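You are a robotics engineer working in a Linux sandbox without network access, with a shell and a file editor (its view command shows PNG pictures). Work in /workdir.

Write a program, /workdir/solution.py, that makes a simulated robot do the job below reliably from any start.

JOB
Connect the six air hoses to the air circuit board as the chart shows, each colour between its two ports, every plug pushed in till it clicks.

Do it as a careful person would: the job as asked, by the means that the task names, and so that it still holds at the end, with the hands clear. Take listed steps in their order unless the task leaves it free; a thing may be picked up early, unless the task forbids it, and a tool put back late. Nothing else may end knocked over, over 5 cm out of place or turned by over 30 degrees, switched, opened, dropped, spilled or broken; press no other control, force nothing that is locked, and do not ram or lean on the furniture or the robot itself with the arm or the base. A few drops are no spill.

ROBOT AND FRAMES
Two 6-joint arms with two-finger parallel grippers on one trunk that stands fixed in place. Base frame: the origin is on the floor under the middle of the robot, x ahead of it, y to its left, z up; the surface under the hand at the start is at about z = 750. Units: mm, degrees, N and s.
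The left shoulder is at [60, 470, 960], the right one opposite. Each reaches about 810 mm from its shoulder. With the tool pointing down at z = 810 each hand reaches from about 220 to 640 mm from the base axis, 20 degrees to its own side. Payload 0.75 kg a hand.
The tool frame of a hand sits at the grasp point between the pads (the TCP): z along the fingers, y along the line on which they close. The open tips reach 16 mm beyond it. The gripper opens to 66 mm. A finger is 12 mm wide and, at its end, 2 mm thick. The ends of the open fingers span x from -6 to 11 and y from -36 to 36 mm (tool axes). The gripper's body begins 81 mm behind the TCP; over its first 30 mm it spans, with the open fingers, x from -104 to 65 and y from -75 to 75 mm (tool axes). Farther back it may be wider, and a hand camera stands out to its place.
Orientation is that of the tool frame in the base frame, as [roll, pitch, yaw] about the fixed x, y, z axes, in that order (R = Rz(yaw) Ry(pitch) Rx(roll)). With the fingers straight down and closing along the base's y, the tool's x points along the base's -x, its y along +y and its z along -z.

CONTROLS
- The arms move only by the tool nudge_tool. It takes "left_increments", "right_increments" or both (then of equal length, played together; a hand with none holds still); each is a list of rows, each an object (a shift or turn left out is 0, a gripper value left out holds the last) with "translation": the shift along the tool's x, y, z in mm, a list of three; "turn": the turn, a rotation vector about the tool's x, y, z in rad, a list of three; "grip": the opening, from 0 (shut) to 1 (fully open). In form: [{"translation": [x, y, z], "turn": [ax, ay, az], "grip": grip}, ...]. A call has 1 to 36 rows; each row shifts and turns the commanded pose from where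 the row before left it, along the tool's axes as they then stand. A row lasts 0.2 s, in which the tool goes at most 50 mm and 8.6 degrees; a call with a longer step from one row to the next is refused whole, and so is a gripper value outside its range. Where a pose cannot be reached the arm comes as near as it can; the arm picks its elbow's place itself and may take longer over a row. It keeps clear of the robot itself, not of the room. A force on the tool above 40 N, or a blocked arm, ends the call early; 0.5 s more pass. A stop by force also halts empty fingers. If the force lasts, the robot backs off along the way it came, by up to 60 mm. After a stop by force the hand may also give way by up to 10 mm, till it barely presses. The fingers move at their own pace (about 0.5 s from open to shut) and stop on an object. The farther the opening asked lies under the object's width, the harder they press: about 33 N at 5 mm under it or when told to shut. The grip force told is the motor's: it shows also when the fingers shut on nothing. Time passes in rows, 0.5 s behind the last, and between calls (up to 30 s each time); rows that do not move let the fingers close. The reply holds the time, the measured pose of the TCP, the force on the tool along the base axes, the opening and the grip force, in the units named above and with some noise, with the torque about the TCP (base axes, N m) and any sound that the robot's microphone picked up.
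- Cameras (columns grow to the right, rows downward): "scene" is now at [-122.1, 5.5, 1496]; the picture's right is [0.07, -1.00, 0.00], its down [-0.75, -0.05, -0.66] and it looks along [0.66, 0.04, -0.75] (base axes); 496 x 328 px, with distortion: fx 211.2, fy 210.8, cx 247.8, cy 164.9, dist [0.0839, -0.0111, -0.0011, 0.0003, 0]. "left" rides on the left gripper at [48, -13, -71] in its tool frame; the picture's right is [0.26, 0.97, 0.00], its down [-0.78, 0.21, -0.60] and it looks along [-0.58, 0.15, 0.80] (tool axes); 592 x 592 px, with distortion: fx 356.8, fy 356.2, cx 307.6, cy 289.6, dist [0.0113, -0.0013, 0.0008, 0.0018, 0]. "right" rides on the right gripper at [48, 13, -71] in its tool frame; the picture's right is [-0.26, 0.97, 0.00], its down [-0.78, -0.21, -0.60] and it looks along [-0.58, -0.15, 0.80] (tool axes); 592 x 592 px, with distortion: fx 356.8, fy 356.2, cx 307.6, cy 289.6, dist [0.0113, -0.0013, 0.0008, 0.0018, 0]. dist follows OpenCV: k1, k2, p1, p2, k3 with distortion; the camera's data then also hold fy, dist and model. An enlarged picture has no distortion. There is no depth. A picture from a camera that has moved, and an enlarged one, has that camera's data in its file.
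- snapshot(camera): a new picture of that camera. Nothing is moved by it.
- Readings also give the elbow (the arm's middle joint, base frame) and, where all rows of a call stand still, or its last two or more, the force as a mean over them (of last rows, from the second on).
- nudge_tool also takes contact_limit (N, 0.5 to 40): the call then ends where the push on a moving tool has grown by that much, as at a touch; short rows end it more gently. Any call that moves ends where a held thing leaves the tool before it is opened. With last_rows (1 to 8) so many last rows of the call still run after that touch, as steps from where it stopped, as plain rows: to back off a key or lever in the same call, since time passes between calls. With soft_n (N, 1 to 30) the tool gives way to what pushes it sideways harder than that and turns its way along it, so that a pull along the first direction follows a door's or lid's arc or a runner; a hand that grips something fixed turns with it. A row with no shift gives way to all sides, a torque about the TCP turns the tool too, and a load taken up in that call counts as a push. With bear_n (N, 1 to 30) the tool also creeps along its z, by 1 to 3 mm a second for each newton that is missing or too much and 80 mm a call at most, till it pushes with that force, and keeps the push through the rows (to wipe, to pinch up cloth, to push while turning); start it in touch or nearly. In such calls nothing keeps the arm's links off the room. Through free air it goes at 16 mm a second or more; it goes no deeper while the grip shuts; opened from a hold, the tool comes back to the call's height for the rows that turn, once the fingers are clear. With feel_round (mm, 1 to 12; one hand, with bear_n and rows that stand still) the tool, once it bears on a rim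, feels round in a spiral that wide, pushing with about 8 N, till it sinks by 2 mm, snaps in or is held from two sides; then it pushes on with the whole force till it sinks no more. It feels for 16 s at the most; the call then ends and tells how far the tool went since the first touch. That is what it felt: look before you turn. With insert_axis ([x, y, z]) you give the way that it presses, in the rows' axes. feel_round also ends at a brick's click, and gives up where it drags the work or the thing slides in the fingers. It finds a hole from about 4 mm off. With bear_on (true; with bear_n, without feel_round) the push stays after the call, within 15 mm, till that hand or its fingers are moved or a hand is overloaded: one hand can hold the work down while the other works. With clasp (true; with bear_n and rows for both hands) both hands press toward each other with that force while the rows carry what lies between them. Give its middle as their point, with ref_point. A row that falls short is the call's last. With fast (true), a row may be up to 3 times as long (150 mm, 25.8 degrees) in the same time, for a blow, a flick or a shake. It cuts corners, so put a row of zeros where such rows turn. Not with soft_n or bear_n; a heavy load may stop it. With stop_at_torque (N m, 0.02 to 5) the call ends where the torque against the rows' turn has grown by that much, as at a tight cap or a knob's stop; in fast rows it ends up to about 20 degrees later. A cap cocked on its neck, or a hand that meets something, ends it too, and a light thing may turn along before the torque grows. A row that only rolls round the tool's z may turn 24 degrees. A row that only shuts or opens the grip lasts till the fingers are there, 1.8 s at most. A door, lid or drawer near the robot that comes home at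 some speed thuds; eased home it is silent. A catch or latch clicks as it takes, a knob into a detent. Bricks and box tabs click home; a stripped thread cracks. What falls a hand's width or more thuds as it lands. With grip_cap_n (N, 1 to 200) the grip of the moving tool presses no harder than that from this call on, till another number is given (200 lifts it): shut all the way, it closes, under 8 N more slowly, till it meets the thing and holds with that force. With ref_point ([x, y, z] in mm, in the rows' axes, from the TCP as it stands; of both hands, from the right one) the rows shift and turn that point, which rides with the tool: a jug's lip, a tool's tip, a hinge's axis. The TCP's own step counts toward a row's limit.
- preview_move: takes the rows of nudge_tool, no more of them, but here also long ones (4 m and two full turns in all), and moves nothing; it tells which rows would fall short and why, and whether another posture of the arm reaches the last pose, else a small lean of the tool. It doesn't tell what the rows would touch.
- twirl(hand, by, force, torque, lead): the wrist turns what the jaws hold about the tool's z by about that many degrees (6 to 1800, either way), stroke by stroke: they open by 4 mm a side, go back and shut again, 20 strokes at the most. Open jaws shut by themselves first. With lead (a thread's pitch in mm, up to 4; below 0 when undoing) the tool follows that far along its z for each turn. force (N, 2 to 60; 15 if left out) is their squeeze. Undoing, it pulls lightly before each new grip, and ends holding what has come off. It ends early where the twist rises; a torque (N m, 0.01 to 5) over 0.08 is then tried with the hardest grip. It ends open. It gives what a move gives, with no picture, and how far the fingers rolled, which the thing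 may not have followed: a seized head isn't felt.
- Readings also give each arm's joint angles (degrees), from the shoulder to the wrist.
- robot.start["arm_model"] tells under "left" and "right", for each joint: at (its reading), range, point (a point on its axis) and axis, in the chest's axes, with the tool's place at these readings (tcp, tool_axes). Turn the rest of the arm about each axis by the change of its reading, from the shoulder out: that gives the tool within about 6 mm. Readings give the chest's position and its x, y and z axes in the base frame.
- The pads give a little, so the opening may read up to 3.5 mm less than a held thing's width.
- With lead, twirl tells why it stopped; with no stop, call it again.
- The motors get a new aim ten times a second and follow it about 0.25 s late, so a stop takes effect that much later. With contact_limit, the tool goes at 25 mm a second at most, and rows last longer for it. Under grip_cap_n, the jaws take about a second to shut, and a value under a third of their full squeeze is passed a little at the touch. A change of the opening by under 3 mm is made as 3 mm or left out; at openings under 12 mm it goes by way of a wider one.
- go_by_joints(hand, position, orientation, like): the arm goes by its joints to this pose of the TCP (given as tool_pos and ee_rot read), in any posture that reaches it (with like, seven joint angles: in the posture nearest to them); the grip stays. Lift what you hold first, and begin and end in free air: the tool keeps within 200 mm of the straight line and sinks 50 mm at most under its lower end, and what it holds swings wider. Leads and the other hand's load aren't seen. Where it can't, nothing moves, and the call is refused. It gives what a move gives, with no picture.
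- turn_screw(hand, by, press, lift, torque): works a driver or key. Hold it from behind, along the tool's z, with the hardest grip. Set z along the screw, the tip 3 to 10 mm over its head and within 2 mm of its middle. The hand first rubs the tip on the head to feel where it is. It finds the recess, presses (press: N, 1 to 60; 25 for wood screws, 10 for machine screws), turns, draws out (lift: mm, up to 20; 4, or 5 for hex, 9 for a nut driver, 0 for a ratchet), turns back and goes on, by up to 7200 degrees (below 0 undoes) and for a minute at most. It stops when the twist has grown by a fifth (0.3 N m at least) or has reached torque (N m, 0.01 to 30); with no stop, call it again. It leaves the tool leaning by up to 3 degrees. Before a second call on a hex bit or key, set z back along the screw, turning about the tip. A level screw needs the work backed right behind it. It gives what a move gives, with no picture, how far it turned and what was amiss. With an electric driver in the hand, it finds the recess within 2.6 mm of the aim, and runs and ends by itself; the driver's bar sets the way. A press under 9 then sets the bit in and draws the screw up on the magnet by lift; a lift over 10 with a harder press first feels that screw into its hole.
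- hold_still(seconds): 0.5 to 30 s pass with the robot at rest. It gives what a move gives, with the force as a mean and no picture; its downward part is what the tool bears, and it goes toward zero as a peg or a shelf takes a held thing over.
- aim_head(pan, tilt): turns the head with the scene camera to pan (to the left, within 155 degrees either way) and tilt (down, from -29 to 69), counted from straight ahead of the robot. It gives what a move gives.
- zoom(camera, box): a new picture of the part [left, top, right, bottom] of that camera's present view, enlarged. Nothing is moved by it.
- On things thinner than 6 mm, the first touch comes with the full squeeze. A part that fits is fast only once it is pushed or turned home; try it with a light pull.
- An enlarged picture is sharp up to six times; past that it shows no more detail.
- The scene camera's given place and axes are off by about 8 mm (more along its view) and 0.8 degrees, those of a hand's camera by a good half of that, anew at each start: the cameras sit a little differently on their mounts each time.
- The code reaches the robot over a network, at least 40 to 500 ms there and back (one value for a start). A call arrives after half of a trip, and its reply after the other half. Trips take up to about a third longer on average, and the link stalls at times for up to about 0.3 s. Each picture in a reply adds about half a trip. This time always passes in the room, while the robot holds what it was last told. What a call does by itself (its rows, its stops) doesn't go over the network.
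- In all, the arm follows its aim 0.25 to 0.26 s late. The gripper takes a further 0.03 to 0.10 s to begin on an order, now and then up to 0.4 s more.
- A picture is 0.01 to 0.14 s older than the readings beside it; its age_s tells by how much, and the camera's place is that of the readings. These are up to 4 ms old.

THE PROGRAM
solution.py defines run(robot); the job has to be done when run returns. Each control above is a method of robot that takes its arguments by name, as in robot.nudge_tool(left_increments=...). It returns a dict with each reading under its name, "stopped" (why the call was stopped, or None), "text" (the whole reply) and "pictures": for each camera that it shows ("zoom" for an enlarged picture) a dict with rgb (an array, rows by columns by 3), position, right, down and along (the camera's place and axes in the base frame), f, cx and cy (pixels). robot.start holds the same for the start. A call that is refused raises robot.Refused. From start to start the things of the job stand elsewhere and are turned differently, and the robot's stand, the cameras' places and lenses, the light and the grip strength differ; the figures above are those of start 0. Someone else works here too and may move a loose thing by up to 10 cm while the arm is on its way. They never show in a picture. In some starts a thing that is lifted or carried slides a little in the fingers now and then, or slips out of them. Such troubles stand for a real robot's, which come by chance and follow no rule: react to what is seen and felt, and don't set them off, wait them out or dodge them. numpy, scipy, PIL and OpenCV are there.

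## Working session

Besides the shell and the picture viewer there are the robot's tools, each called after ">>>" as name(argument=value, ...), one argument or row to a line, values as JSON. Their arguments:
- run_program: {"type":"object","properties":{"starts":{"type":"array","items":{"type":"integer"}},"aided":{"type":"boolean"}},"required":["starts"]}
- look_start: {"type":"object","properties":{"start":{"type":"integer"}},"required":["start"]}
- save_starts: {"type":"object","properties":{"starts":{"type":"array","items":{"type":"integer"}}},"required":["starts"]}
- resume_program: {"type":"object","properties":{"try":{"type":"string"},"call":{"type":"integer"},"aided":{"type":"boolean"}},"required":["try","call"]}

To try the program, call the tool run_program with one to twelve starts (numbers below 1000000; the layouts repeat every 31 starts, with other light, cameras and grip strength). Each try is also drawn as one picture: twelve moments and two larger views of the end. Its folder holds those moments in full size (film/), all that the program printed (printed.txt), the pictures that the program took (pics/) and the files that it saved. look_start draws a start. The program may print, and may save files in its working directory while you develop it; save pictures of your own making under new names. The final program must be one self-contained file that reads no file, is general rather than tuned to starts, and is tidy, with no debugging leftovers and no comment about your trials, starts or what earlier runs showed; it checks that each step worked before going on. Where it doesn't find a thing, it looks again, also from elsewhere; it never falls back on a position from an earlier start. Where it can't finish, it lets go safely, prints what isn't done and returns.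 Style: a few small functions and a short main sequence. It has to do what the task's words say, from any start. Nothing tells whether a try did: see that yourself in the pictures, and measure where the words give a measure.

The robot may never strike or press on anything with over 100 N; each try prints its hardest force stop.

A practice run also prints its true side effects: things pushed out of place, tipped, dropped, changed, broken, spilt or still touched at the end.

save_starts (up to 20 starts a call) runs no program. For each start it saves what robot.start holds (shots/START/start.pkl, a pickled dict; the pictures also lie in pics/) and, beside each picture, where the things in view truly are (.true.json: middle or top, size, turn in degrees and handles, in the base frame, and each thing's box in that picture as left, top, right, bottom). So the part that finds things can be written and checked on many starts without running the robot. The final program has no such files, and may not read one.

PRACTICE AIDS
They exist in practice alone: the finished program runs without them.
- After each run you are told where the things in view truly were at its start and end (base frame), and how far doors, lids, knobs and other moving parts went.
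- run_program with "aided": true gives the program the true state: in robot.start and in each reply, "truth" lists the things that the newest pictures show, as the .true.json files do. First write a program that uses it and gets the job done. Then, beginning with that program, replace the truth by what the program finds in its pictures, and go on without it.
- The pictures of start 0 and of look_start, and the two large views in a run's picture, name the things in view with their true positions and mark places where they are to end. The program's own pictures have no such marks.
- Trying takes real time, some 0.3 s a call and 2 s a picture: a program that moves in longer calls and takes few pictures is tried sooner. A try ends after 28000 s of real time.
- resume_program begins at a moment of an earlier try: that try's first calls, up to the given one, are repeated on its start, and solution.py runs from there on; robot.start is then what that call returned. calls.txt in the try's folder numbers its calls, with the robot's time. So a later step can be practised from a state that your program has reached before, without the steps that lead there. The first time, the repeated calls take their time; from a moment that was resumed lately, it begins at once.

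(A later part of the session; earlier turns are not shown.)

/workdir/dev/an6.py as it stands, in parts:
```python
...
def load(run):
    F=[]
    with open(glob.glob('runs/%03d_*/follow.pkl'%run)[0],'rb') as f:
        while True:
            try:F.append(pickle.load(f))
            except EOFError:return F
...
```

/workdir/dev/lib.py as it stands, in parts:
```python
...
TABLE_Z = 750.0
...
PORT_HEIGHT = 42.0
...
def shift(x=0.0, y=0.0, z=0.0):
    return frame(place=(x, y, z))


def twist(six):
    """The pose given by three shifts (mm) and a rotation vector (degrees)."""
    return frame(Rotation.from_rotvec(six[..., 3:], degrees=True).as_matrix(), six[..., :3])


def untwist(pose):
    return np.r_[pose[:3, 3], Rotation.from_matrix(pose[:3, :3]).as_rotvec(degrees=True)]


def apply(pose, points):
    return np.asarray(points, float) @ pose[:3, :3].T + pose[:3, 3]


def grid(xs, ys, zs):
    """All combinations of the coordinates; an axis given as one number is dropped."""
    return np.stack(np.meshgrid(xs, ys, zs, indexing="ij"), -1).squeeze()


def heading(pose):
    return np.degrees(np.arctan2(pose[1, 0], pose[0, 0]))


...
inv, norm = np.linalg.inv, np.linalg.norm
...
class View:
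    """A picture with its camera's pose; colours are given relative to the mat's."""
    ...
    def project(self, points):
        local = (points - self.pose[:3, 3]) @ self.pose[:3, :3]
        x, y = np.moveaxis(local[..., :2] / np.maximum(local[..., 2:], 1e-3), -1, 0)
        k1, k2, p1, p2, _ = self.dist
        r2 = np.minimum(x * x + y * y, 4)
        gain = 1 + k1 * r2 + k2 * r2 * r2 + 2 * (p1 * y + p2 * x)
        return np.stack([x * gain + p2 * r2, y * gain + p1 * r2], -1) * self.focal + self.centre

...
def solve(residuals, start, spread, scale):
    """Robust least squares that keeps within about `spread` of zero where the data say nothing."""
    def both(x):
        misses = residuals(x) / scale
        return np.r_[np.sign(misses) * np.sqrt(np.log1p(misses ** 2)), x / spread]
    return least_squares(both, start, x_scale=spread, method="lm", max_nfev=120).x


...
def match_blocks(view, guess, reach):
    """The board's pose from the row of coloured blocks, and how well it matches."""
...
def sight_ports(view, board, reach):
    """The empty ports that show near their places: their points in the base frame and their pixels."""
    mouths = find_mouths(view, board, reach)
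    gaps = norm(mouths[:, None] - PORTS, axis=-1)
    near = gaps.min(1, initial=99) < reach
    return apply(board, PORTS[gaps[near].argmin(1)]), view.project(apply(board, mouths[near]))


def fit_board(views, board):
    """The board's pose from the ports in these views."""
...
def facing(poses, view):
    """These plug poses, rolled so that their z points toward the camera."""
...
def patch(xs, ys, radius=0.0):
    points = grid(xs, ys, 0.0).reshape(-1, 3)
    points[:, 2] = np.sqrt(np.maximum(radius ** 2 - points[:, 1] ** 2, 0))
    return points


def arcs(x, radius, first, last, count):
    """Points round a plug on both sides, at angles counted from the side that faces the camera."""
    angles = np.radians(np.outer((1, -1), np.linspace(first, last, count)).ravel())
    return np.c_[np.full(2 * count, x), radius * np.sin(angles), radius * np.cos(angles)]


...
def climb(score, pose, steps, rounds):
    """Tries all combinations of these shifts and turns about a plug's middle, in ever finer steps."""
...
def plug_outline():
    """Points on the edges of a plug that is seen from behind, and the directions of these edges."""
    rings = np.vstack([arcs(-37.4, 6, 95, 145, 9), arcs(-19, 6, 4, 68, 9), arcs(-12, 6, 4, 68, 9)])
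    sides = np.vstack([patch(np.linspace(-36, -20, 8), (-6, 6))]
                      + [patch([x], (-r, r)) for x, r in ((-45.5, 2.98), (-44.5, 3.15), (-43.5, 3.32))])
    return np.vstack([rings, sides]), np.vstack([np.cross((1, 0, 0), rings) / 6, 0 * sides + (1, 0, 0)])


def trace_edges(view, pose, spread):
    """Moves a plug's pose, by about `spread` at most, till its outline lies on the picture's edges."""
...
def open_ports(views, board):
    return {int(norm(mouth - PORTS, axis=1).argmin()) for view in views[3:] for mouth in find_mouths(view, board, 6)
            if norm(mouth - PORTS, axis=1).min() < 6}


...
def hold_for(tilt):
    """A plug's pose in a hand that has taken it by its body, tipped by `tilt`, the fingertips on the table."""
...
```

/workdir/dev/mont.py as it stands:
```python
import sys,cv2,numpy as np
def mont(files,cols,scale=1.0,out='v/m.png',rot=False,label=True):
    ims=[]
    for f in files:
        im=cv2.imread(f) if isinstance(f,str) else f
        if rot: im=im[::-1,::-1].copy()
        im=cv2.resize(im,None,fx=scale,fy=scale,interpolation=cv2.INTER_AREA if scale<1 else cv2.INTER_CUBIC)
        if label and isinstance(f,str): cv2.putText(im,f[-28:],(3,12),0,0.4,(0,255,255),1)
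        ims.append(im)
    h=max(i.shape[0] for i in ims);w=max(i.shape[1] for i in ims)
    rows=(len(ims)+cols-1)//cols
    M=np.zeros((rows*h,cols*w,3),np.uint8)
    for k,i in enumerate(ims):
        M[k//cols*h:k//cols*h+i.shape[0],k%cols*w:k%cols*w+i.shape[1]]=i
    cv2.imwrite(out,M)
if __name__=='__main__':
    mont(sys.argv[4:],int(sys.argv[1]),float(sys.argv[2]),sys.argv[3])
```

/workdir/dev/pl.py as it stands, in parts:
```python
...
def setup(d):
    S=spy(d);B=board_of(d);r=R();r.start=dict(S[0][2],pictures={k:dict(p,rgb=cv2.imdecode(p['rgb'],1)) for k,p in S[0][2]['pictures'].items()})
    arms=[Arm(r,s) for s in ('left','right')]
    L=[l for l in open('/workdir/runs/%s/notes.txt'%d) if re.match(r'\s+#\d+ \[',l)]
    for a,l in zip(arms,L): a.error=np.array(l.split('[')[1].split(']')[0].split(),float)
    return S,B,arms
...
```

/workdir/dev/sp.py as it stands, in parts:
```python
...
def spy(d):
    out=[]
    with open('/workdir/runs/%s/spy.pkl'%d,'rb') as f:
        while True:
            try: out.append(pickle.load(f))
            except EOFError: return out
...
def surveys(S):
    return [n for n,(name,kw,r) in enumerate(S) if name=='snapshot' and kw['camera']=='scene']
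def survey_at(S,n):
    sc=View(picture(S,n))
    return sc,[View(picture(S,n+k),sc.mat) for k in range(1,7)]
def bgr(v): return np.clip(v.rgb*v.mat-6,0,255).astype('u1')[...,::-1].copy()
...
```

```bash
cd /workdir && cat > dev/t1.py <<'E'
import sys,os; sys.path.insert(0,'/workdir/dev')
from pl import *
def fit4(views, board):
    seen = [(view, *sight_ports(view, board, 19)) for view in views]
    def moved(x):
        return board @ twist(np.r_[x[:3], 0, 0, x[3]])
    def misses(x):
        return np.concatenate([view.project(apply(moved(x) @ inv(board), points)) - pixels for view, points, pixels in seen]).ravel()
    x=solve(misses, np.zeros(4), np.array([50, 50, 50, 5]), 4)
    return moved(x),abs(misses(x)).max(),len(misses(x))//2
for d in sorted(glob.glob('runs/03[6789]_*/spy.pkl')):
    d=d.split('/')[1]
    S=[]
    with open('/workdir/runs/%s/spy.pkl'%d,'rb') as f:
        for _ in range(14): S.append(pickle.load(f))
    sc,vs=survey_at(S,surveys(S)[0])
    b0=match_blocks(sc, shift(550, 0, TABLE_Z + PORT_HEIGHT), 150)[0]
    b3=fit_board(vs[3:],b0); b,m,n=fit4(vs[3:],b0); b2,m2,n2=fit4(vs[3:],b)
    print(d,b0[:3,3],b3[:3,3],len(open_ports(vs,b3)),'|',b[:3,3],round(m,1),n,b2[:3,3],round(m2,1),n2,round(heading(b2),1),len(open_ports(vs,b2)))
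E
python3 dev/t1.py
```

```text
036_start14 [509.3 -49.1 792. ] [506.4 -53.6 792. ] 12 | [499.  -53.  800.4] 0.3 14 [499.  -53.  800.5] 0.3 14 0.7 12
036_start5 [ 514. -105.  792.] [ 506.8 -110.5  792. ] 12 | [ 498.6 -108.9  801.3] 0.6 15 [ 498.5 -108.9  801.5] 0.7 15 -0.6 12
036_start9 [499.  45. 792.] [494.7  37.9 792. ] 11 | [504.4  38.  780.8] 0.4 13 [504.5  38.  780.7] 0.4 13 -0.3 11
037_start0 [574.  39. 792.] [565.2  37.9 792. ] 12 | [554.   37.2 803.6] 0.5 14 [553.9  37.2 803.8] 0.6 14 0.6 12
037_start1 [545.5 -57.1 792. ] [543.  -62.6 792. ] 12 | [543.4 -62.6 791.5] 0.7 15 [543.4 -62.6 791.5] 0.7 15 1.1 12
037_start2 [ 534.8 -108.4  792. ] [ 530.1 -115.1  792. ] 11 | [ 521.2 -113.1  801.7] 0.3 13 [ 521.1 -113.1  801.9] 0.4 13 0.4 11
037_start28 [496.   0. 792.] [493.5  -4.5 792. ] 12 | [496.9  -4.5 787.9] 0.4 14 [496.9  -4.5 787.9] 0.4 14 -0.1 12
038_start0 [574.  39. 792.] [565.2  37.9 792. ] 12 | [554.   37.2 803.6] 0.5 14 [553.9  37.2 803.8] 0.6 14 0.6 12
038_start1 [545.5 -57.1 792. ] [543.  -62.6 792. ] 12 | [543.4 -62.6 791.6] 0.7 15 [543.4 -62.6 791.6] 0.7 15 1.1 12
038_start10 [556.  42. 792.] [548.5  38.9 792. ] 12 | [548.5  38.9 792. ] 0.4 14 [548.5  38.9 792.1] 0.4 14 0.0 12
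038_start12 [536.7 -66.4 792. ] [536.1 -72.1 792. ] 12 | [539.8 -72.5 788. ] 0.8 15 [539.8 -72.5 787.9] 0.9 15 0.5 12
038_start15 [532. -15. 792.] [526.5 -17.5 792. ] 11 | [516.3 -17.1 803.3] 0.5 15 [516.2 -17.1 803.4] 0.5 15 -0.0 11
038_start27 [521.6 -60.8 792. ] [517.5 -63.8 792. ] 10 | [518.4 -63.9 791. ] 0.6 12 [518.3 -63.9 791.1] 0.6 12 0.7 10
038_start28 [499.   0. 792.] [493.6  -4.4 792. ] 12 | [497.1  -4.5 787.9] 0.5 14 [497.1  -4.5 787.9] 0.5 14 -0.1 12
038_start8 [568.  36. 792.] [564.5  33.1 792. ] 11 | [557.4  32.9 799.4] 0.4 14 [557.3  33.  799.5] 0.4 14 -0.6 11
039_start18 [523. -78. 792.] [516.9 -81.7 792. ] 12 | [507.2 -80.7 802.8] 0.4 14 [507.1 -80.6 803. ] 0.4 14 -0.8 12
039_start2 [ 534.8 -108.4  792. ] [ 530.1 -115.1  792. ] 11 | [ 521.2 -113.1  801.7] 0.3 13 [ 521.  -113.1  801.9] 0.4 13 0.4 11
039_start20 [562.  -9. 792.] [558.  -15.1 792. ] 12 | [552.8 -15.2 797.6] 0.5 15 [552.7 -15.2 797.7] 0.5 15 -0.0 12
039_start22 [508.  60. 792.] [504.3  56.3 792. ] 12 | [506.9  56.5 789. ] 0.8 14 [506.9  56.5 789. ] 0.8 14 0.1 12
039_start23 [595. -75. 792.] [583.7 -78.5 792. ] 5 | [560.  -73.8 815.6] 1.3 12 [559.7 -73.8 816. ] 1.1 12 0.3 10
039_start26 [568. -48. 792.] [560.2 -53.3 792. ] 10 | [559.5 -53.2 792.7] 0.2 11 [559.3 -53.2 792.9] 0.2 11 0.6 10
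039_start5 [ 514. -105.  792.] [ 506.7 -110.5  792. ] 12 | [ 498.5 -108.9  801.3] 0.7 15 [ 498.4 -108.9  801.5] 0.7 15 -0.6 12
039_start8 [568.  36. 792.] [564.3  33.1 792. ] 11 | [557.3  32.9 799.3] 0.4 14 [557.2  32.9 799.4] 0.4 14 -0.6 11
```

```bash
cd /workdir && cat > dev/hl.py <<'E'
"""hl.py run:call ... : held pictures"""
import sys,re; sys.path.insert(0,'/workdir/dev')
from mont import *
ims=[]
for a in sys.argv[1:]:
    d,k=a.split(':'); L=[l for l in open('/workdir/runs/%s/notes.txt'%d) if re.match(r'\s+#\d+ held',l)]
    i=[int(l.split()[0][1:]) for l in L].index(int(k))
    im=cv2.imread('/workdir/runs/%s/held%02d.jpg'%(d,i+1)); im=cv2.resize(im,(330,330),interpolation=cv2.INTER_AREA)
    im=np.uint8(255*(im/255.)**0.7)
    cv2.putText(im,a[4:],(3,12),0,0.45,(0,255,255),1); ims.append(im)
mont(ims,4,1,'v/m.png')
E
python3 dev/hl.py 039_start18:87 039_start18:122 039_start18:209 039_start18:446 039_start20:246 039_start20:573 039_start20:614 039_start22:604 039_start5:350 039_start5:61 039_start2:618 039_start20:897
```

```text
(no output)
```

View /workdir/v/m.png

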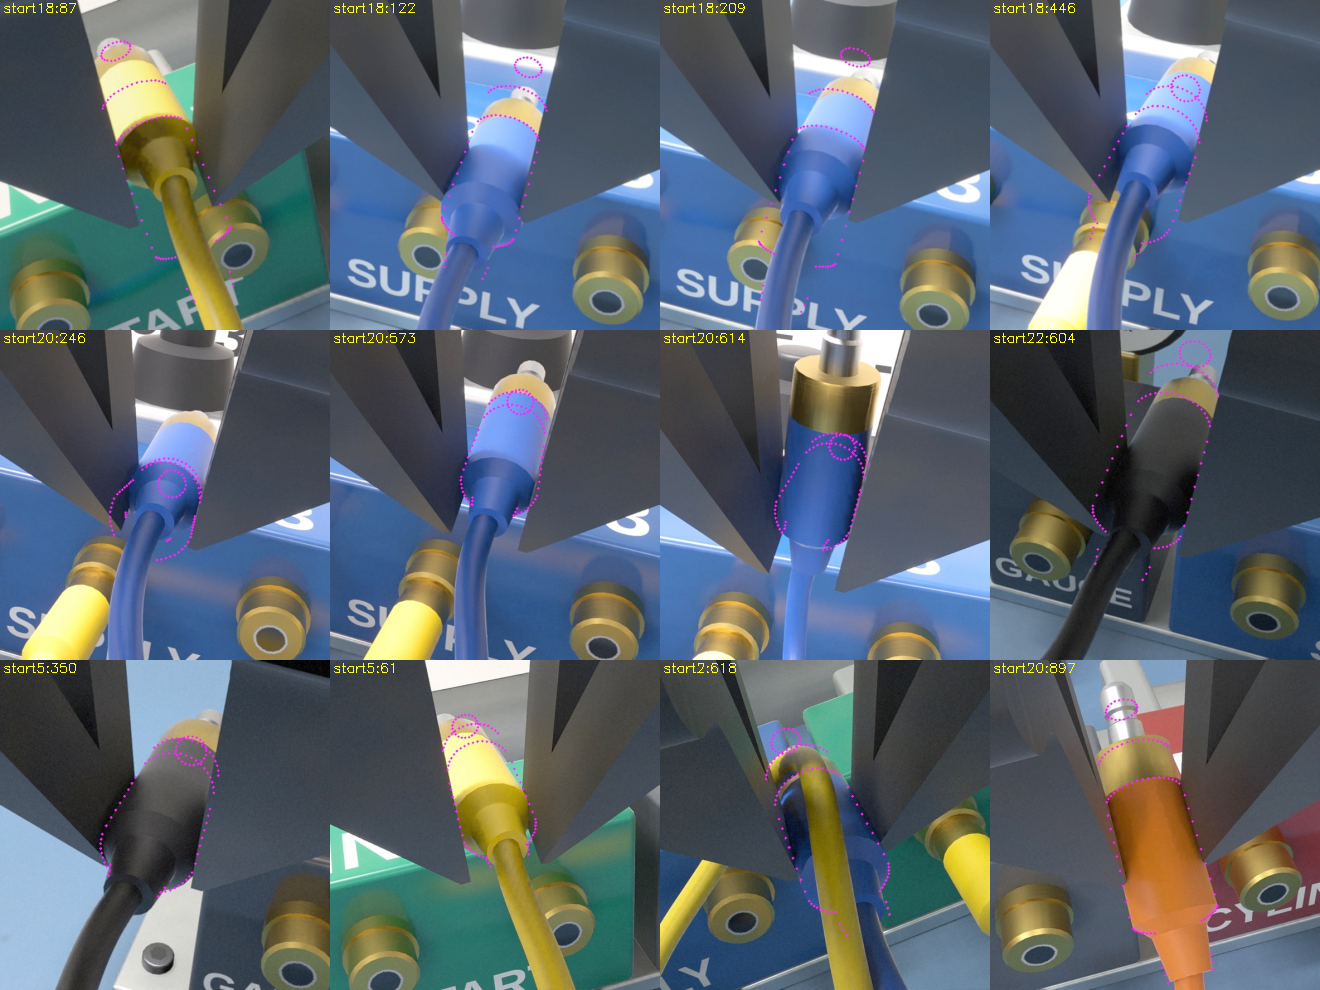

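```bash
cd /workdir && cat > dev/t1.py <<'E'
import sys,os; sys.path.insert(0,'/workdir/dev')
from pl import *
S=spy('039_start18')
for n in (68,86,87):
    print(n,S[n][0],S[n][1],[t for t in S[n][2].get('truth',[]) if t['name']=='yellow hose plug'])
for r in ('037','038','039'):
    v=[]
    for f in glob.glob('runs/%s_*/notes.txt'%r):
        first=False
        for l in open(f):
            if l.startswith('STEP'): first=True
            if re.match(r'\s+#\d+ held',l) and first:
                first=False; v.append([float(x) for x in re.findall(r'-?\d+\.\d*',l.split('held')[1])][:7])
    v=np.array(v); g=v[:,6]>0.55
    print(r,len(v),g.mean().round(2),'mean',v[g].mean(0),'sd',v[g].std(0), np.percentile(v[g,0],(5,25,50,75,95)))
E
python3 dev/t1.py; ls runs/*/held*.pkl | wc -l; du -sh runs; df -h /workdir | tail -1
```

```text
68 snapshot {'camera': 'right'} []
86 snapshot {'camera': 'right'} []
87 zoom {'camera': 'right', 'box': [199.6886781683179, 159.08323564561076, 389.6886781683179, 349.0832356456108]} []
037 52 0.96 mean [-3.  -0.  -0.   1.  -0.2  0.5  0.8] sd [2.4 0.8 2.6 3.3 1.4 0.1 0.1] [-7.5 -3.9 -2.5 -1.7  0.2]
038 114 0.92 mean [-3.4  0.   0.4  0.4 -0.1  0.4  0.7] sd [2.1 0.4 2.3 5.2 0.8 0.2 0.1] [-6.5 -4.7 -3.  -2.1 -0.5]
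039 99 0.84 mean [-0.2  0.2  0.   0.4  0.1  0.4  0.7] sd [3.8 0.5 2.3 3.2 0.9 0.2 0.1] [-5.2 -2.2 -1.   0.6  8.3]
388
3.6G	runs
/dev/vda        252G  5.1G   77G   7% /
```

```bash
cd /workdir && cat > dev/t1.py <<'E'
import sys,os; sys.path.insert(0,'/workdir/dev')
from pl import *
rows=[]
for d in sorted(glob.glob('runs/039_*')):
    S=spy(d[5:]); st=None
    for l in open(d+'/notes.txt'):
        if l.startswith('STEP'): side=l.split()[5]; st=l; k=None
        m=re.match(r'\s+#(\d+) (look|down|width|held) (.*)',l)
        if not m: continue
        n=int(m[1])
        if m[2]=='look': k=n
        if m[2]=='down':
            z=[S[i][2][side+'_tool_pos'][2] for i in range(k+1,n+1) if S[i][2]]
            v=[float(x) for x in re.findall(r'-?\d+\.?\d*',m[3])]
            rows.append([d[9:],k,side[0],np.array(z[1:6])-z[-1],v[0],np.array(v[1:4]),None,None])
        if m[2]=='width' and k: rows[-1][6]=m[3]
        if m[2]=='held' and k and rows[-1][7] is None:
            v=[float(x) for x in re.findall(r'-?\d+\.\d*',m[3])]; rows[-1][7]=(v[0],v[2],v[3],v[6])
rows.sort(key=lambda r:min(r[3][1:4]))
for r in rows[:45]+rows[45::5]: print(*r)
print(len(rows))
E
python3 dev/t1.py
```

```text
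start18 43 l [15.7  5.6 -4.5 -3.6  0.6] 2.0 [-3.5 -3.  11.4] 0.0 None
start26 43 l [17.1  7.  -1.2 -0.9  0.6] 2.0 [-1.  -5.1  9.7] 0.0 None
start18 920 l [20.9 12.1 -0.1  0.2  2.4] -2.0 [-1.1  4.7  3.3] 10.6 (2.3, -5.0, 1.2, 0.7)
start26 68 l [17.6  8.7  0.5  0.3  2.2] -2.0 [-1.7 -7.4  6.1] 0.0 None
start20 203 l [17.7  7.5  1.2  1.5  1.5] 2.0 [-2.3 -1.7 10.5] 0.0 None
start8 466 l [15.1  6.5  2.6  3.3  2. ] 2.0 [-5.4  1.9 11.6] 0.0 None
start18 104 l [20.9 11.4  4.   3.8  8.8] -2.0 [-2.2 -1.9  5. ] 10.6 (7.1, 1.2, -20.4, 0.41)
start2 208 l [22.1 12.1  5.5  4.1  2.2] -2.0 [-12.4   7.3   6.2] 0.0 None
start22 190 r [25.  15.7  5.3  6.  12.6] -2.0 [-0.4  3.1  1.9] 10.6 (6.3, -0.2, -4.3, 0.57)
start2 1248 r [20.8 11.3  5.5  5.8  5.8] -2.0 [ 0.2 -0.3  6. ] 10.7 (5.3, -1.4, -3.7, 0.54)
start5 604 r [19.9 10.1  5.7  6.7  1.7] -2.0 [ 0.7 -0.9  7.7] 10.8 (4.7, -2.9, 1.6, 0.55)
start8 666 r [20.6  9.7  6.9  5.7  9.1] -2.0 [-1.5  1.5  4.1] 10.6 (13.2, 1.3, -1.2, 0.7)
start2 1124 l [16.   6.6  6.   6.   3.3] -2.0 [2.4 8.1 5.2] 10.7 None
start26 94 l [18.4  6.4  6.   6.1  2.6] -2.0 [4.  3.9 6.8] 10.5 (-6.9, -5.9, 0.6, 0.82)
start5 745 r [16.3  7.2  6.9  6.2  2.2] -2.0 [ 1.6 -0.4  9.4] 10.8 (-2.9, -4.5, 3.3, 0.66)
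start22 43 l [23.4 14.7  6.5  6.3  6.2] -2.0 [ 0.3 -2.6  2.8] 10.9 (9.2, -0.8, 0.6, 0.68)
start8 440 l [24.5 16.8  6.7  7.1  8.2] -2.0 [-1.4  1.7  2.5] 0.0 None
start26 289 l [21.8 12.5  6.7  7.   7.9] -2.0 [-2.2 -0.9  5. ] 10.1 None
start2 524 r [24.2 15.3  7.4  7.1  8.4] -2.0 [ 0.1 -0.3  3.7] 10.7 (6.7, -0.2, 0.6, 0.64)
start26 801 r [19.4 11.3  7.1  8.   4.9] -2.0 [-1.8  0.6  5.5] 10.7 (8.0, -3.1, 1.8, 0.72)
start22 868 r [20.5 10.7  7.6  7.3  6. ] -2.0 [-0.2  0.5  5.9] 10.9 (-1.1, -2.8, 1.8, 0.79)
start18 954 r [23.5 12.6  8.4  8.5  7.1] -2.0 [-2.8  2.   1.4] 10.8 (14.1, -3.0, 4.0, 0.47)
start20 364 r [26.2 17.1  8.6  8.8 11.8] -2.0 [-1.   1.7  1.5] 10.9 (2.8, 3.8, 4.5, 0.55)
start2 1186 l [19.5  9.3  8.8  8.7  5.7] -2.0 [1.5 3.9 5.6] 10.7 None
start2 975 r [19.8 12.4  8.9  8.7  7.5] -2.0 [ 0.7 -1.7  5.3] 10.7 (-1.5, -3.4, 1.9, 0.75)
start2 182 l [20.  12.3  9.1  8.8  6.5] -2.0 [-14.8   6.8   8. ] 0.0 None
start22 532 l [27.  15.6  9.3  9.   8.4] -6.0 [-0.2  1.6 -0.2] 10.9 (2.6, 2.3, -0.3, 0.79)
start2 1155 l [21.1 11.1  9.1  9.1  5.5] -2.0 [0.6 3.8 5.6] 10.5 None
start20 448 r [24.6 12.9  9.1  9.3  7. ] -2.0 [-0.9 -2.6  4. ] 10.9 (-3.0, -0.7, -1.7, 0.67)
start26 319 l [20.6 13.   9.8  9.1  9. ] -2.0 [-0.7 -0.5  3.3] 10.7 (9.1, -2.8, 0.6, 0.66)
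start18 465 l [28.2 16.3  9.2  9.7 12.8] -6.0 [ 0.3 -0.6  0.6] 5.1 None
start2 1282 r [25.7 15.1  9.4  9.2  9.9] -2.0 [0.7 1.2 3.2] 10.7 (9.1, 0.9, -1.8, 0.66)
start18 192 l [23.4 13.7  9.4  9.4  9.2] -2.0 [ 0.7 -0.6  3. ] 10.8 (-2.2, 7.8, -30.5, 0.39)
start2 1217 r [19.5 10.7  9.5  9.6  6.2] -2.0 [-3.8 -0.5  5. ] 10.7 None
start8 777 r [22.2 12.9  9.5  9.9  7.4] -2.0 [-3.7 -2.   3.5] 10.8 (3.7, -0.4, -0.3, 0.7)
start20 967 r [22.2 12.5  9.8  9.6  7.2] -2.0 [0.3 0.5 4.3] 10.9 (-3.8, -1.1, 1.2, 0.78)
start5 43 r [25.7 14.3  9.6  9.8  9.8] -2.0 [-0.7  1.7  1.6] 10.8 (16.5, -3.0, -3.4, 0.26)
start8 491 l [23.2 13.9  9.6 10.1  7.4] -2.0 [0.1 0.4 4.6] 11.0 (-1.0, -1.1, -0.1, 0.59)
start22 156 l [22.7 12.5  9.9  9.7  5.7] -2.0 [2.5 1.7 6.2] 10.6 (-2.9, -5.9, 2.1, 0.72)
start18 68 r [28.  16.1 10.4  9.7  9.5] -6.0 [-1.4  1.7 -0.4] 10.8 (2.8, 6.0, -31.1, 0.32)
start18 428 l [26.6 17.6 11.1  9.8 11.6] -6.0 [-0.  -0.9  0.6] 11.0 (-0.3, 0.3, -1.2, 0.2)
start20 228 l [26.6 15.4 10.  11.1 10. ] -2.0 [-1.3 -1.7  2. ] 10.9 (-1.9, -9.5, 16.9, 0.39)
start5 665 r [22.9 14.8 11.3 10.   8.6] -2.0 [ 0.3 -0.7  3.5] 0.0 None
start5 803 r [21.8 12.6 10.3 10.3  6.9] -2.0 [-0.4 -0.4  5.7] 10.8 (-1.0, 0.9, 0.5, 0.64)
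start2 235 l [17.8 11.5 12.  10.4  4.5] 2.0 [-17.5   7.7  12.5] 0.0 None
start20 556 l [25.6 14.7 10.6 11.8  9.5] -2.0 [-0.7 -1.5  1.9] 10.9 (10.2, -1.8, 6.2, 0.46)
start2 43 r [26.  16.8 11.8 11.1 10.3] -2.0 [-0.7  2.   1.6] 10.7 (4.7, 1.2, -3.0, 0.61)
start20 96 l [23.5 13.6 11.7 12.1  7.9] -2.0 [ 1.  -3.2  4.1] 10.9 (-2.2, -1.0, 1.0, 0.83)
start2 409 l [27.3 17.4 12.  11.9  9.7] -6.0 [ 0.5 -0.7  0. ] 10.7 (0.5, 0.8, 0.8, 0.83)
start2 1062 r [23.7 13.5 12.3 12.8  8.5] -2.0 [-0.6 -0.9  3. ] 10.7 None
start5 691 r [24.3 13.6 12.7 12.7 11.3] -2.0 [ 0.4 -1.3  3.7] 11.0 (-7.6, 1.2, 0.4, 0.75)
start26 632 r [26.7 16.2 13.3 13.5 10. ] -2.0 [ 0.2 -1.1  1.5] 10.7 (-2.2, -5.3, 10.7, 0.75)
start20 774 r [27.4 16.4 13.5 14.2  9. ] -2.0 [0.2 0.  2. ] 10.9 (-1.6, 1.7, 1.3, 0.82)
start8 333 l [25.6 13.9 15.1 15.4  8.5] -2.0 [ 0.4 -0.6  2.4] 10.8 (-2.2, 0.4, 1.7, 0.66)
start2 600 r [27.4 17.4 14.5 14.3  8.8] -6.0 [2.8 0.5 0.5] 11.3 (-2.9, 3.0, -4.6, 0.49)
start20 301 l [27.3 15.2 14.9 15.7  9.5] -2.0 [-0.4  1.   1.5] 10.9 (-1.3, 0.5, 1.5, 0.7)
start22 395 r [26.9 16.8 15.8 15.3 11.1] -2.0 [ 0.1 -1.5  1.2] 10.9 (-1.0, 0.9, -0.1, 0.67)
start26 769 r [26.7 15.8 16.1 16.  10.8] -6.0 [-0.6 -1.1  0.8] 10.9 None
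start2 868 r [26.1 16.8 16.1 16.6 10.8] -2.0 [ 0.6 -1.3  1.2] 10.9 (-1.4, 1.1, 1.4, 0.72)
start2 690 r [25.7 16.7 19.8 19.6 10.9] -2.0 [0.3 1.2 1.9] 10.7 (0.8, 1.6, -3.4, 0.68)
start18 342 l [27.6 19.2 17.4 17.4  8.9] -6.0 [0.6 2.7 0.6] 10.8 (-2.1, 0.5, 2.7, 0.72)
122
```

```bash
cd /workdir && cat > dev/hd.py <<'E'
"""dataset of held pictures"""
import sys,os; sys.path.insert(0,'/workdir/dev')
from sp import *
from mont import mont
def items():
    out=[]
    for d in sorted(glob.glob('/workdir/runs/0[3-9]*_*/notes.txt')):
        d=os.path.dirname(d)
        if int(d.split('/')[-1][:3])<36: continue
        k=0;st=None
        for l in open(d+'/notes.txt'):
            if l.startswith('STEP'): st=l; first=True
            if re.match(r'\s+#\d+ held',l):
                k+=1
                if st is None: continue
                v=[float(x) for x in re.findall(r'-?\d+\.\d*',l.split('held')[1])]
                out.append(dict(f=d+'/held%02d.pkl'%k,name=d.split('/')[-1].replace('start','')+':'+l.split()[0][1:],colour=st.split()[3],side=st.split()[5],tilt=int(re.search(r'tilt (-?\d+)',st)[1]),v=v,first=first)); first=False
    return out
def load(it):
    im,mat,pose,focal,centre,found=pickle.load(open(it['f'],'rb'))
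    v=View.__new__(View); v.rgb=((im[...,::-1].astype(np.float32)+6)/mat).astype(np.float32); v.mat,v.pose,v.focal,v.centre,v.dist=mat,pose,focal,centre,np.zeros(5)
    return v,found
def draw(v,pose,label,pts=None,size=330):
    im=np.uint8(255*(bgr(v)/255.)**0.7)
    if pts is None: pts=np.vstack([plug_outline()[0],arcs(-1,2.7,0,180,12)])
    if pose is not None:
        for x in v.project(apply(facing(pose,v),pts)): cv2.circle(im,tuple(int(u*4) for u in x),7,(255,0,255),-1,shift=2)
    im=cv2.resize(im[::-1,::-1],(size,size),interpolation=cv2.INTER_AREA)
    cv2.putText(im,label,(3,12),0,0.42,(0,255,255),1); return im
if __name__=='__main__':
    I=items(); print(len(I)); ims=[]
    for c,side,tilt in (('black','left',25),('yellow','left',25),('blue','right',25),('green','left',35),('red','right',25),('orange','right',15)):
        it=[i for i in I if (i['colour'],i['side'],i['tilt'])==(c,side,tilt) and i['v'][6]>0.68 and i['first']][-1]
        v,f=load(it); print(v.rgb.shape, it['name'],it['v'])
        pts=np.vstack([arcs(x,r,0,180,10) for x,r in ((-37.4,6),(-46,2.9),(-41,3.7))])
        ims.append(draw(v,f,it['name'],pts,460))
    mont(ims,3,1,'v/m.png')
E
python3 dev/hd.py
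```

```text
337
(592, 592, 3) 039_26:439 [-1.3, -0.4, 0.3, 2.4, -0.6, 0.35, 0.71]
(592, 592, 3) 039_5:97 [-0.6, 0.0, 0.8, 1.6, 0.7, 0.29, 0.7]
(592, 592, 3) 039_5:267 [-5.5, 0.4, 0.4, 2.2, 0.3, 0.2, 0.71]
(592, 592, 3) 039_26:730 [-0.2, -0.1, -1.9, 0.1, 0.1, 0.43, 0.79]
(592, 592, 3) 039_8:605 [-1.0, -0.3, 1.7, -0.7, -1.2, 0.58, 0.76]
(592, 592, 3) 039_22:885 [-1.1, -0.2, -2.8, 1.8, -1.0, 0.37, 0.79]
```

View /workdir/v/m.png

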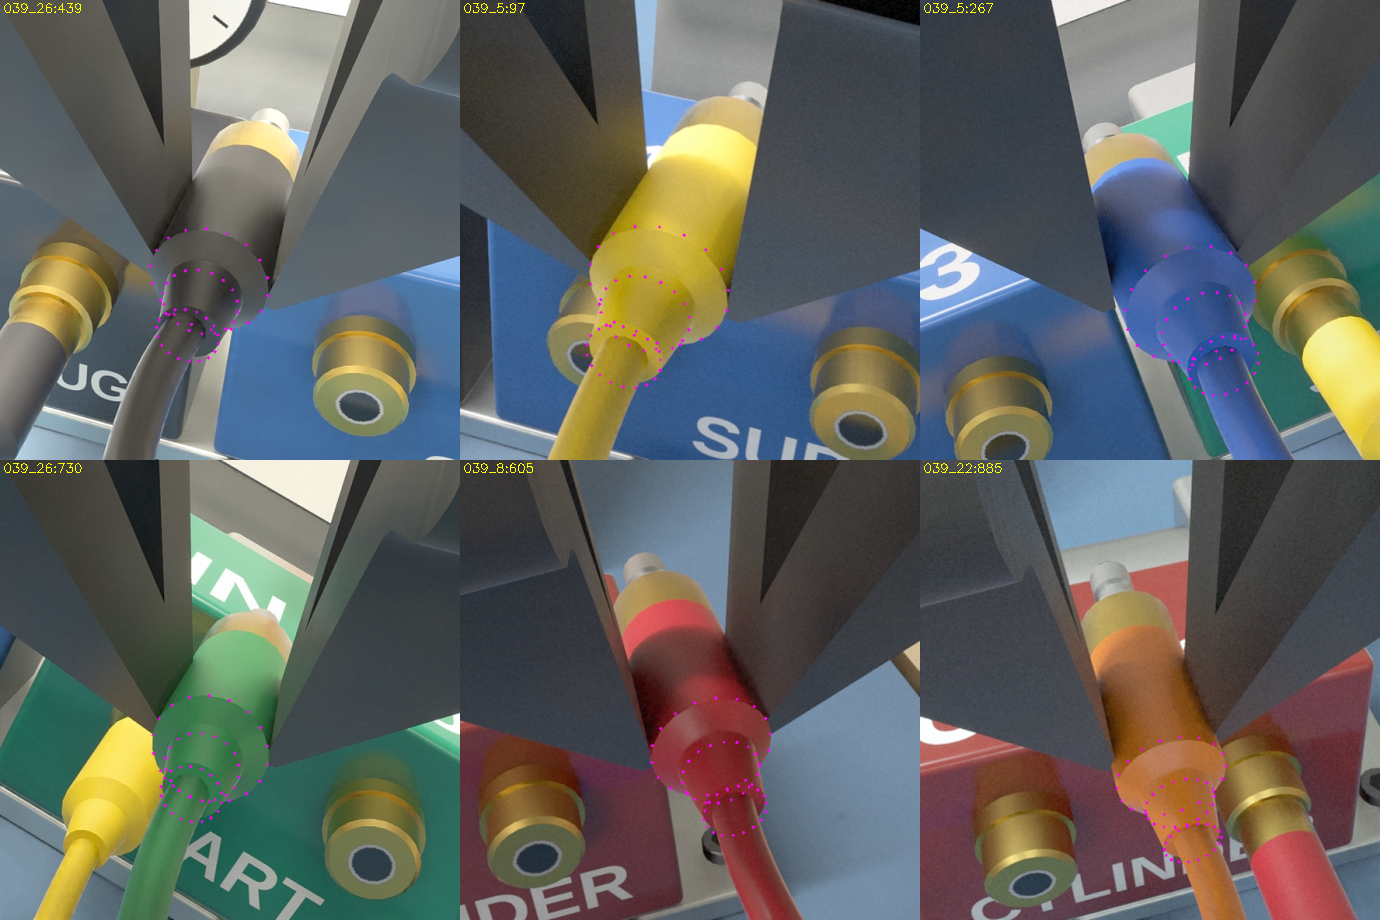

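```bash
cd /workdir && cat > dev/t2.py <<'E'
import sys; sys.path.insert(0,'/workdir/dev')
from hd import *
I=[i for i in items() if i['v'][6]>0.72][::3]
xs=np.arange(-49,2,0.25); rs=np.arange(1.5,7,0.125); acc=np.zeros((len(rs),len(xs)))
for it in I:
    v,f=load(it); f=facing(f,v); L=cv2.GaussianBlur(np.log(v.rgb+0.1),(0,0),1.5)
    gx,gy=cv2.Sobel(L,5,1,0)/8,cv2.Sobel(L,5,0,1)/8
    a=np.radians(np.r_[np.linspace(-100,100,21)])
    P=np.stack(np.broadcast_arrays(xs[None,:,None],rs[:,None,None]*np.sin(a),rs[:,None,None]*np.cos(a)),-1)
    T=np.cross((1,0,0),P)/rs[:,None,None,None]
    p=v.project(apply(f,P)); t=v.project(apply(f,P+0.1*T))-p; t/=norm(t,axis=-1,keepdims=True)
    q=p.reshape(-1,21,2).astype(np.float32); t=t.reshape(-1,21,2)
    g=norm(cv2.remap(gx,q,None,1)*t[...,1:]-cv2.remap(gy,q,None,1)*t[...,:1],axis=-1)
    acc+=np.minimum(g/0.03,1).mean(-1).reshape(acc.shape)/len(I)
top=(acc==cv2.dilate(acc,np.ones((7,9))))&(acc>0.38)
for r,c in np.argwhere(top): print(xs[c],rs[r],acc[r,c].round(2))
E
python3 dev/t2.py
```

```text
-15.75 1.5 0.44
-11.0 1.5 0.52
-45.5 1.625 0.9
-0.75 2.625 0.94
-33.25 2.75 0.45
-45.5 2.875 0.95
-5.0 2.875 0.76
-28.25 3.25 0.53
-39.75 3.875 0.9
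-29.0 3.875 0.54
-11.25 5.375 0.93
-18.0 5.5 0.93
-48.5 5.625 0.49
-23.0 5.75 0.73
-3.0 5.875 0.41
-37.75 6.0 0.96
-33.25 6.125 0.71
-0.5 6.25 0.4
-45.25 6.875 0.42
-43.25 6.875 0.47
```

```bash
cd /workdir && cat > dev/nh.py <<'E'
import sys; sys.path.insert(0,'/workdir/dev')
from hd import *
import lib
RINGS = ((-45.5, 2.9, 110, 6), (-39.7, 3.9, 90, 5), (-37.6, 6, 145, 12), (-18.5, 5.8, 66, 9), (-11.6, 5.7, 66, 7), (-0.7, 2.6, 70, 3))
def plug_outline():
    rings = np.vstack([arcs(x, radius, 6, last, count) for x, radius, last, count in RINGS])
    sides = np.vstack([patch(np.linspace(-36, -20, 6), (-6, 6))] + [patch([x], (-r, r)) for x, r in ((-44.5, 3.1), (-43, 3.35))])
    return np.vstack([rings, sides]), np.vstack([np.cross((1, 0, 0), rings) / norm(rings[:, 1:], axis=1, keepdims=True), 0 * sides + (1, 0, 0)])
lib.plug_outline=plug_outline
def edge_maps(view):
    smooth = cv2.GaussianBlur(np.log(view.rgb + 0.1), (0, 0), 2)
    down, right = np.gradient(smooth, axis=(0, 1))
    slopes = np.array([norm(down * np.cos(a) - right * np.sin(a), axis=-1) for a in np.arange(12) * np.pi / 12], np.float32)
    clear = ((slopes - 2*np.roll(slopes, 6, axis=0)) / G0).clip(0, 1)
    return np.array([cv2.blur(cv2.dilate(layer, np.ones((5, 5))), (7, 7)) for layer in clear])
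G0=0.015
def edge_scores(view, edges, poses):
    points, tangents = plug_outline()
    poses = facing(poses, view)
    pixels, ahead = (view.project(p @ poses[:, :3, :3].transpose(0, 2, 1) + poses[:, None, :3, 3]) for p in (points, points + tangents))
    run, rise = np.moveaxis(ahead - pixels, -1, 0)
    cols, rows = np.moveaxis(np.int32(pixels).clip(0, edges.shape[1] - 1), -1, 0)
    return edges[np.int32(np.round(np.arctan2(rise, run) * 12 / np.pi)) % 12, rows, cols].mean(1)
def measure(close, hold):
    edges = edge_maps(close)
    moves = grid(np.arange(-16, 17, 1.0), np.arange(-7, 7.1, 0.7), np.arange(-30, 31, 3.0)).reshape(-1, 3)
    six = np.zeros((len(moves), 6)); six[:, ::2] = moves
    poses = hold @ shift(-27) @ twist(six) @ shift(27)
    scores = edge_scores(close, edges, poses)
    res=[]
    for k in np.argsort(-scores)[:4]:
        res.append(climb(lambda tried: edge_scores(close, edges, tried), poses[k], (0.6, 0.4, 0.4, 0, 1.5, 1), 2))
    rough, score = max(res, key=lambda r: r[1])
    found, agreement = trace_edges(close, rough, np.array([5, 2, 5, 1, 10, 5]))
    return found, score, agreement, scores.max()
if __name__=='__main__':
    import time
    I=items(); out=[]; part=int(sys.argv[1])
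    for it in I[part::2]:
        v,f=load(it); hold=hold_for(it['tilt']); t=time.time()
        g,s,a,s0=measure(v,hold)
        out.append(dict(it,new=g,s=s,a=a,s0=s0,d=untwist(inv(f)@g),h=untwist(inv(hold@shift(-27))@g@shift(-27)),t=time.time()-t))
    pickle.dump(out,open('/tmp/nh%d.pkl'%part,'wb'))
E
(OMP_NUM_THREADS=1 python3 dev/nh.py 0 & OMP_NUM_THREADS=1 python3 dev/nh.py 1; wait); cat > dev/t2.py <<'E'
import sys; sys.path.insert(0,'/workdir/dev')
from nh import *
R=sum((pickle.load(open('/tmp/nh%d.pkl'%p,'rb')) for p in (0,1)),[])
print(np.mean([r['t'] for r in R]))
good=[r for r in R if r['v'][6]>0.6]
D=np.array([r['d'] for r in good]); print(len(good),np.median(D,0).round(2).tolist(),(1.48*np.median(abs(D-np.median(D,0)),0)).round(2).tolist())
print('score pct',np.percentile([r['s'] for r in R],(0,1,3,10,50,90)).round(2).tolist(),'agree',np.percentile([r['a'] for r in R],(0,1,3,10,50,90)).round(2).tolist())
odd=[r for r in R if abs(r['d'][:3]).max()>1.6 or r['s']<0.6 or r['a']<0.55]
odd.sort(key=lambda r:r['s']); print(len(odd)); ims=[]
for r in odd[:24]:
    print(r['name'],r['colour'],'old',r['v'][6],'new %.2f %.2f %.2f'%(r['s0'],r['s'],r['a']),r['h'],r['d'][:3])
    ims.append(draw(load(r)[0],r['new'],r['name']+' %.2f'%r['s'],plug_outline()[0],240))
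mont(ims,6,1,'v/m.png')
E
python3 dev/t2.py
```

```text
0.8005692081564612
286 [0.5, 0.01, -0.1, -0.0, -0.52, 0.04] [0.21, 0.08, 0.12, 0.02, 0.4, 0.18]
score pct [0.48, 0.53, 0.63, 0.77, 0.9, 0.95] agree [0.18, 0.24, 0.34, 0.6, 0.73, 0.83]
44
038_10:595 orange old 0.24 new 0.45 0.48 0.32 [ 2.1 -0.9 -0.5 -1.7 31.6 -5.9] [  1.2  -5.4 -16.6]
038_8:735 yellow old 0.51 new 0.45 0.49 0.27 [-15.1   0.3   4.8   0.2  18.    1.5] [-13.1  -2.3  -2.8]
038_8:1200 yellow old 0.33 new 0.46 0.51 0.18 [  1.4  -0.6  -7.2   0.4 -27.9  -1.5] [ 1.5 -6.4  4.5]
038_8:670 yellow old 0.54 new 0.46 0.52 0.31 [-16.5  -0.2   8.6   0.9 -29.5  -3.6] [-15.   -4.3  19.6]
039_20:614 blue old 0.37 new 0.50 0.55 0.25 [ 8.8  0.2  5.9  0.6 18.9  4.1] [-2.7 -0.2 -0.5]
039_20:661 blue old 0.36 new 0.53 0.56 0.23 [  6.7  -0.    6.8  -0.1 -11.1   1. ] [-3.6 -1.1  9.6]
037_1:428 red old 0.75 new 0.50 0.58 0.34 [  4.8   0.3  -4.9   0.4 -10.5  -2.2] [2.4 4.1 5.4]
038_8:956 yellow old 0.29 new 0.58 0.59 0.23 [ -5.4  -0.3  -4.9  -0.3 -15.1   1.7] [3.  0.3 0.7]
039_20:284 blue old 0.18 new 0.59 0.60 0.19 [ 12.2   0.3   6.4  -0.1 -15.7   0.4] [-1.4 -1.1 10.2]
038_27:325 blue old 0.43 new 0.60 0.61 0.36 [-10.1  -0.5  -2.5   0.   21.8   0.1] [-24.1  -1.5 -13. ]
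037_28:780 blue old 0.26 new 0.55 0.63 0.31 [ 9.   0.3 -3.7  0.4 31.9  1.6] [ -0.    0.7 -14.7]
038_12:498 blue old 0.42 new 0.56 0.65 0.43 [-20.5   1.7   8.8  -1.1  33.3  -3.7] [-16.8   1.  -14.7]
038_8:1161 yellow old 0.36 new 0.58 0.65 0.45 [-4.9  0.5  2.   0.   3.2  1.8] [-4.8  1.   0.4]
038_12:545 blue old 0.5 new 0.57 0.67 0.32 [-0.   0.3 -7.5 -1.3 31.  -4.5] [  1.3   1.2 -34. ]
039_2:650 blue old 0.62 new 0.65 0.69 0.53 [-4.3  0.2  1.6 -0.   2.7  0.1] [ 0.4  0.8 -0.8]
038_8:611 yellow old 0.36 new 0.63 0.69 0.44 [-4.7  0.4  1.5 -0.  -6.5  0.1] [ 1.5 -2.6  6. ]
039_18:446 blue old 0.2 new 0.67 0.71 0.63 [10.2 -0.4  1.3  0.  -0.6 -2.2] [10.6 -2.4  1. ]
038_27:644 green old 0.42 new 0.70 0.73 0.58 [ 4.1  0.2 -0.8 -0.  -0.6  0.6] [ 5.2  0.8 -1.9]
039_5:61 yellow old 0.26 new 0.73 0.73 0.59 [10.8  0.2  0.6  0.   0.3  0. ] [-5.9  4.5  3.9]
038_27:674 green old 0.58 new 0.65 0.73 0.54 [ 4.3  0.4 -1.4  0.  -0.4  1.7] [ 0.7  0.4 -0. ]
039_18:209 blue old 0.39 new 0.70 0.74 0.58 [ 6.6  0.1 -1.1  0.   0.2  0.7] [  3.   -0.8 -12.2]
039_2:618 blue old 0.49 new 0.72 0.74 0.53 [-4.3  0.   1.9  0.   4.4  0.6] [-1.9 -1.4 -3.1]
039_5:350 black old 0.41 new 0.70 0.75 0.60 [ 3.  -0.1  1.4 -0.   0.3  1.2] [-1.  -2.6  6.2]
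037_2:196 black old 0.2 new 0.68 0.78 0.43 [-6.   0.7 -5.9  0.1 26.3  0.3] [-12.2  -0.4 -19.2]
```

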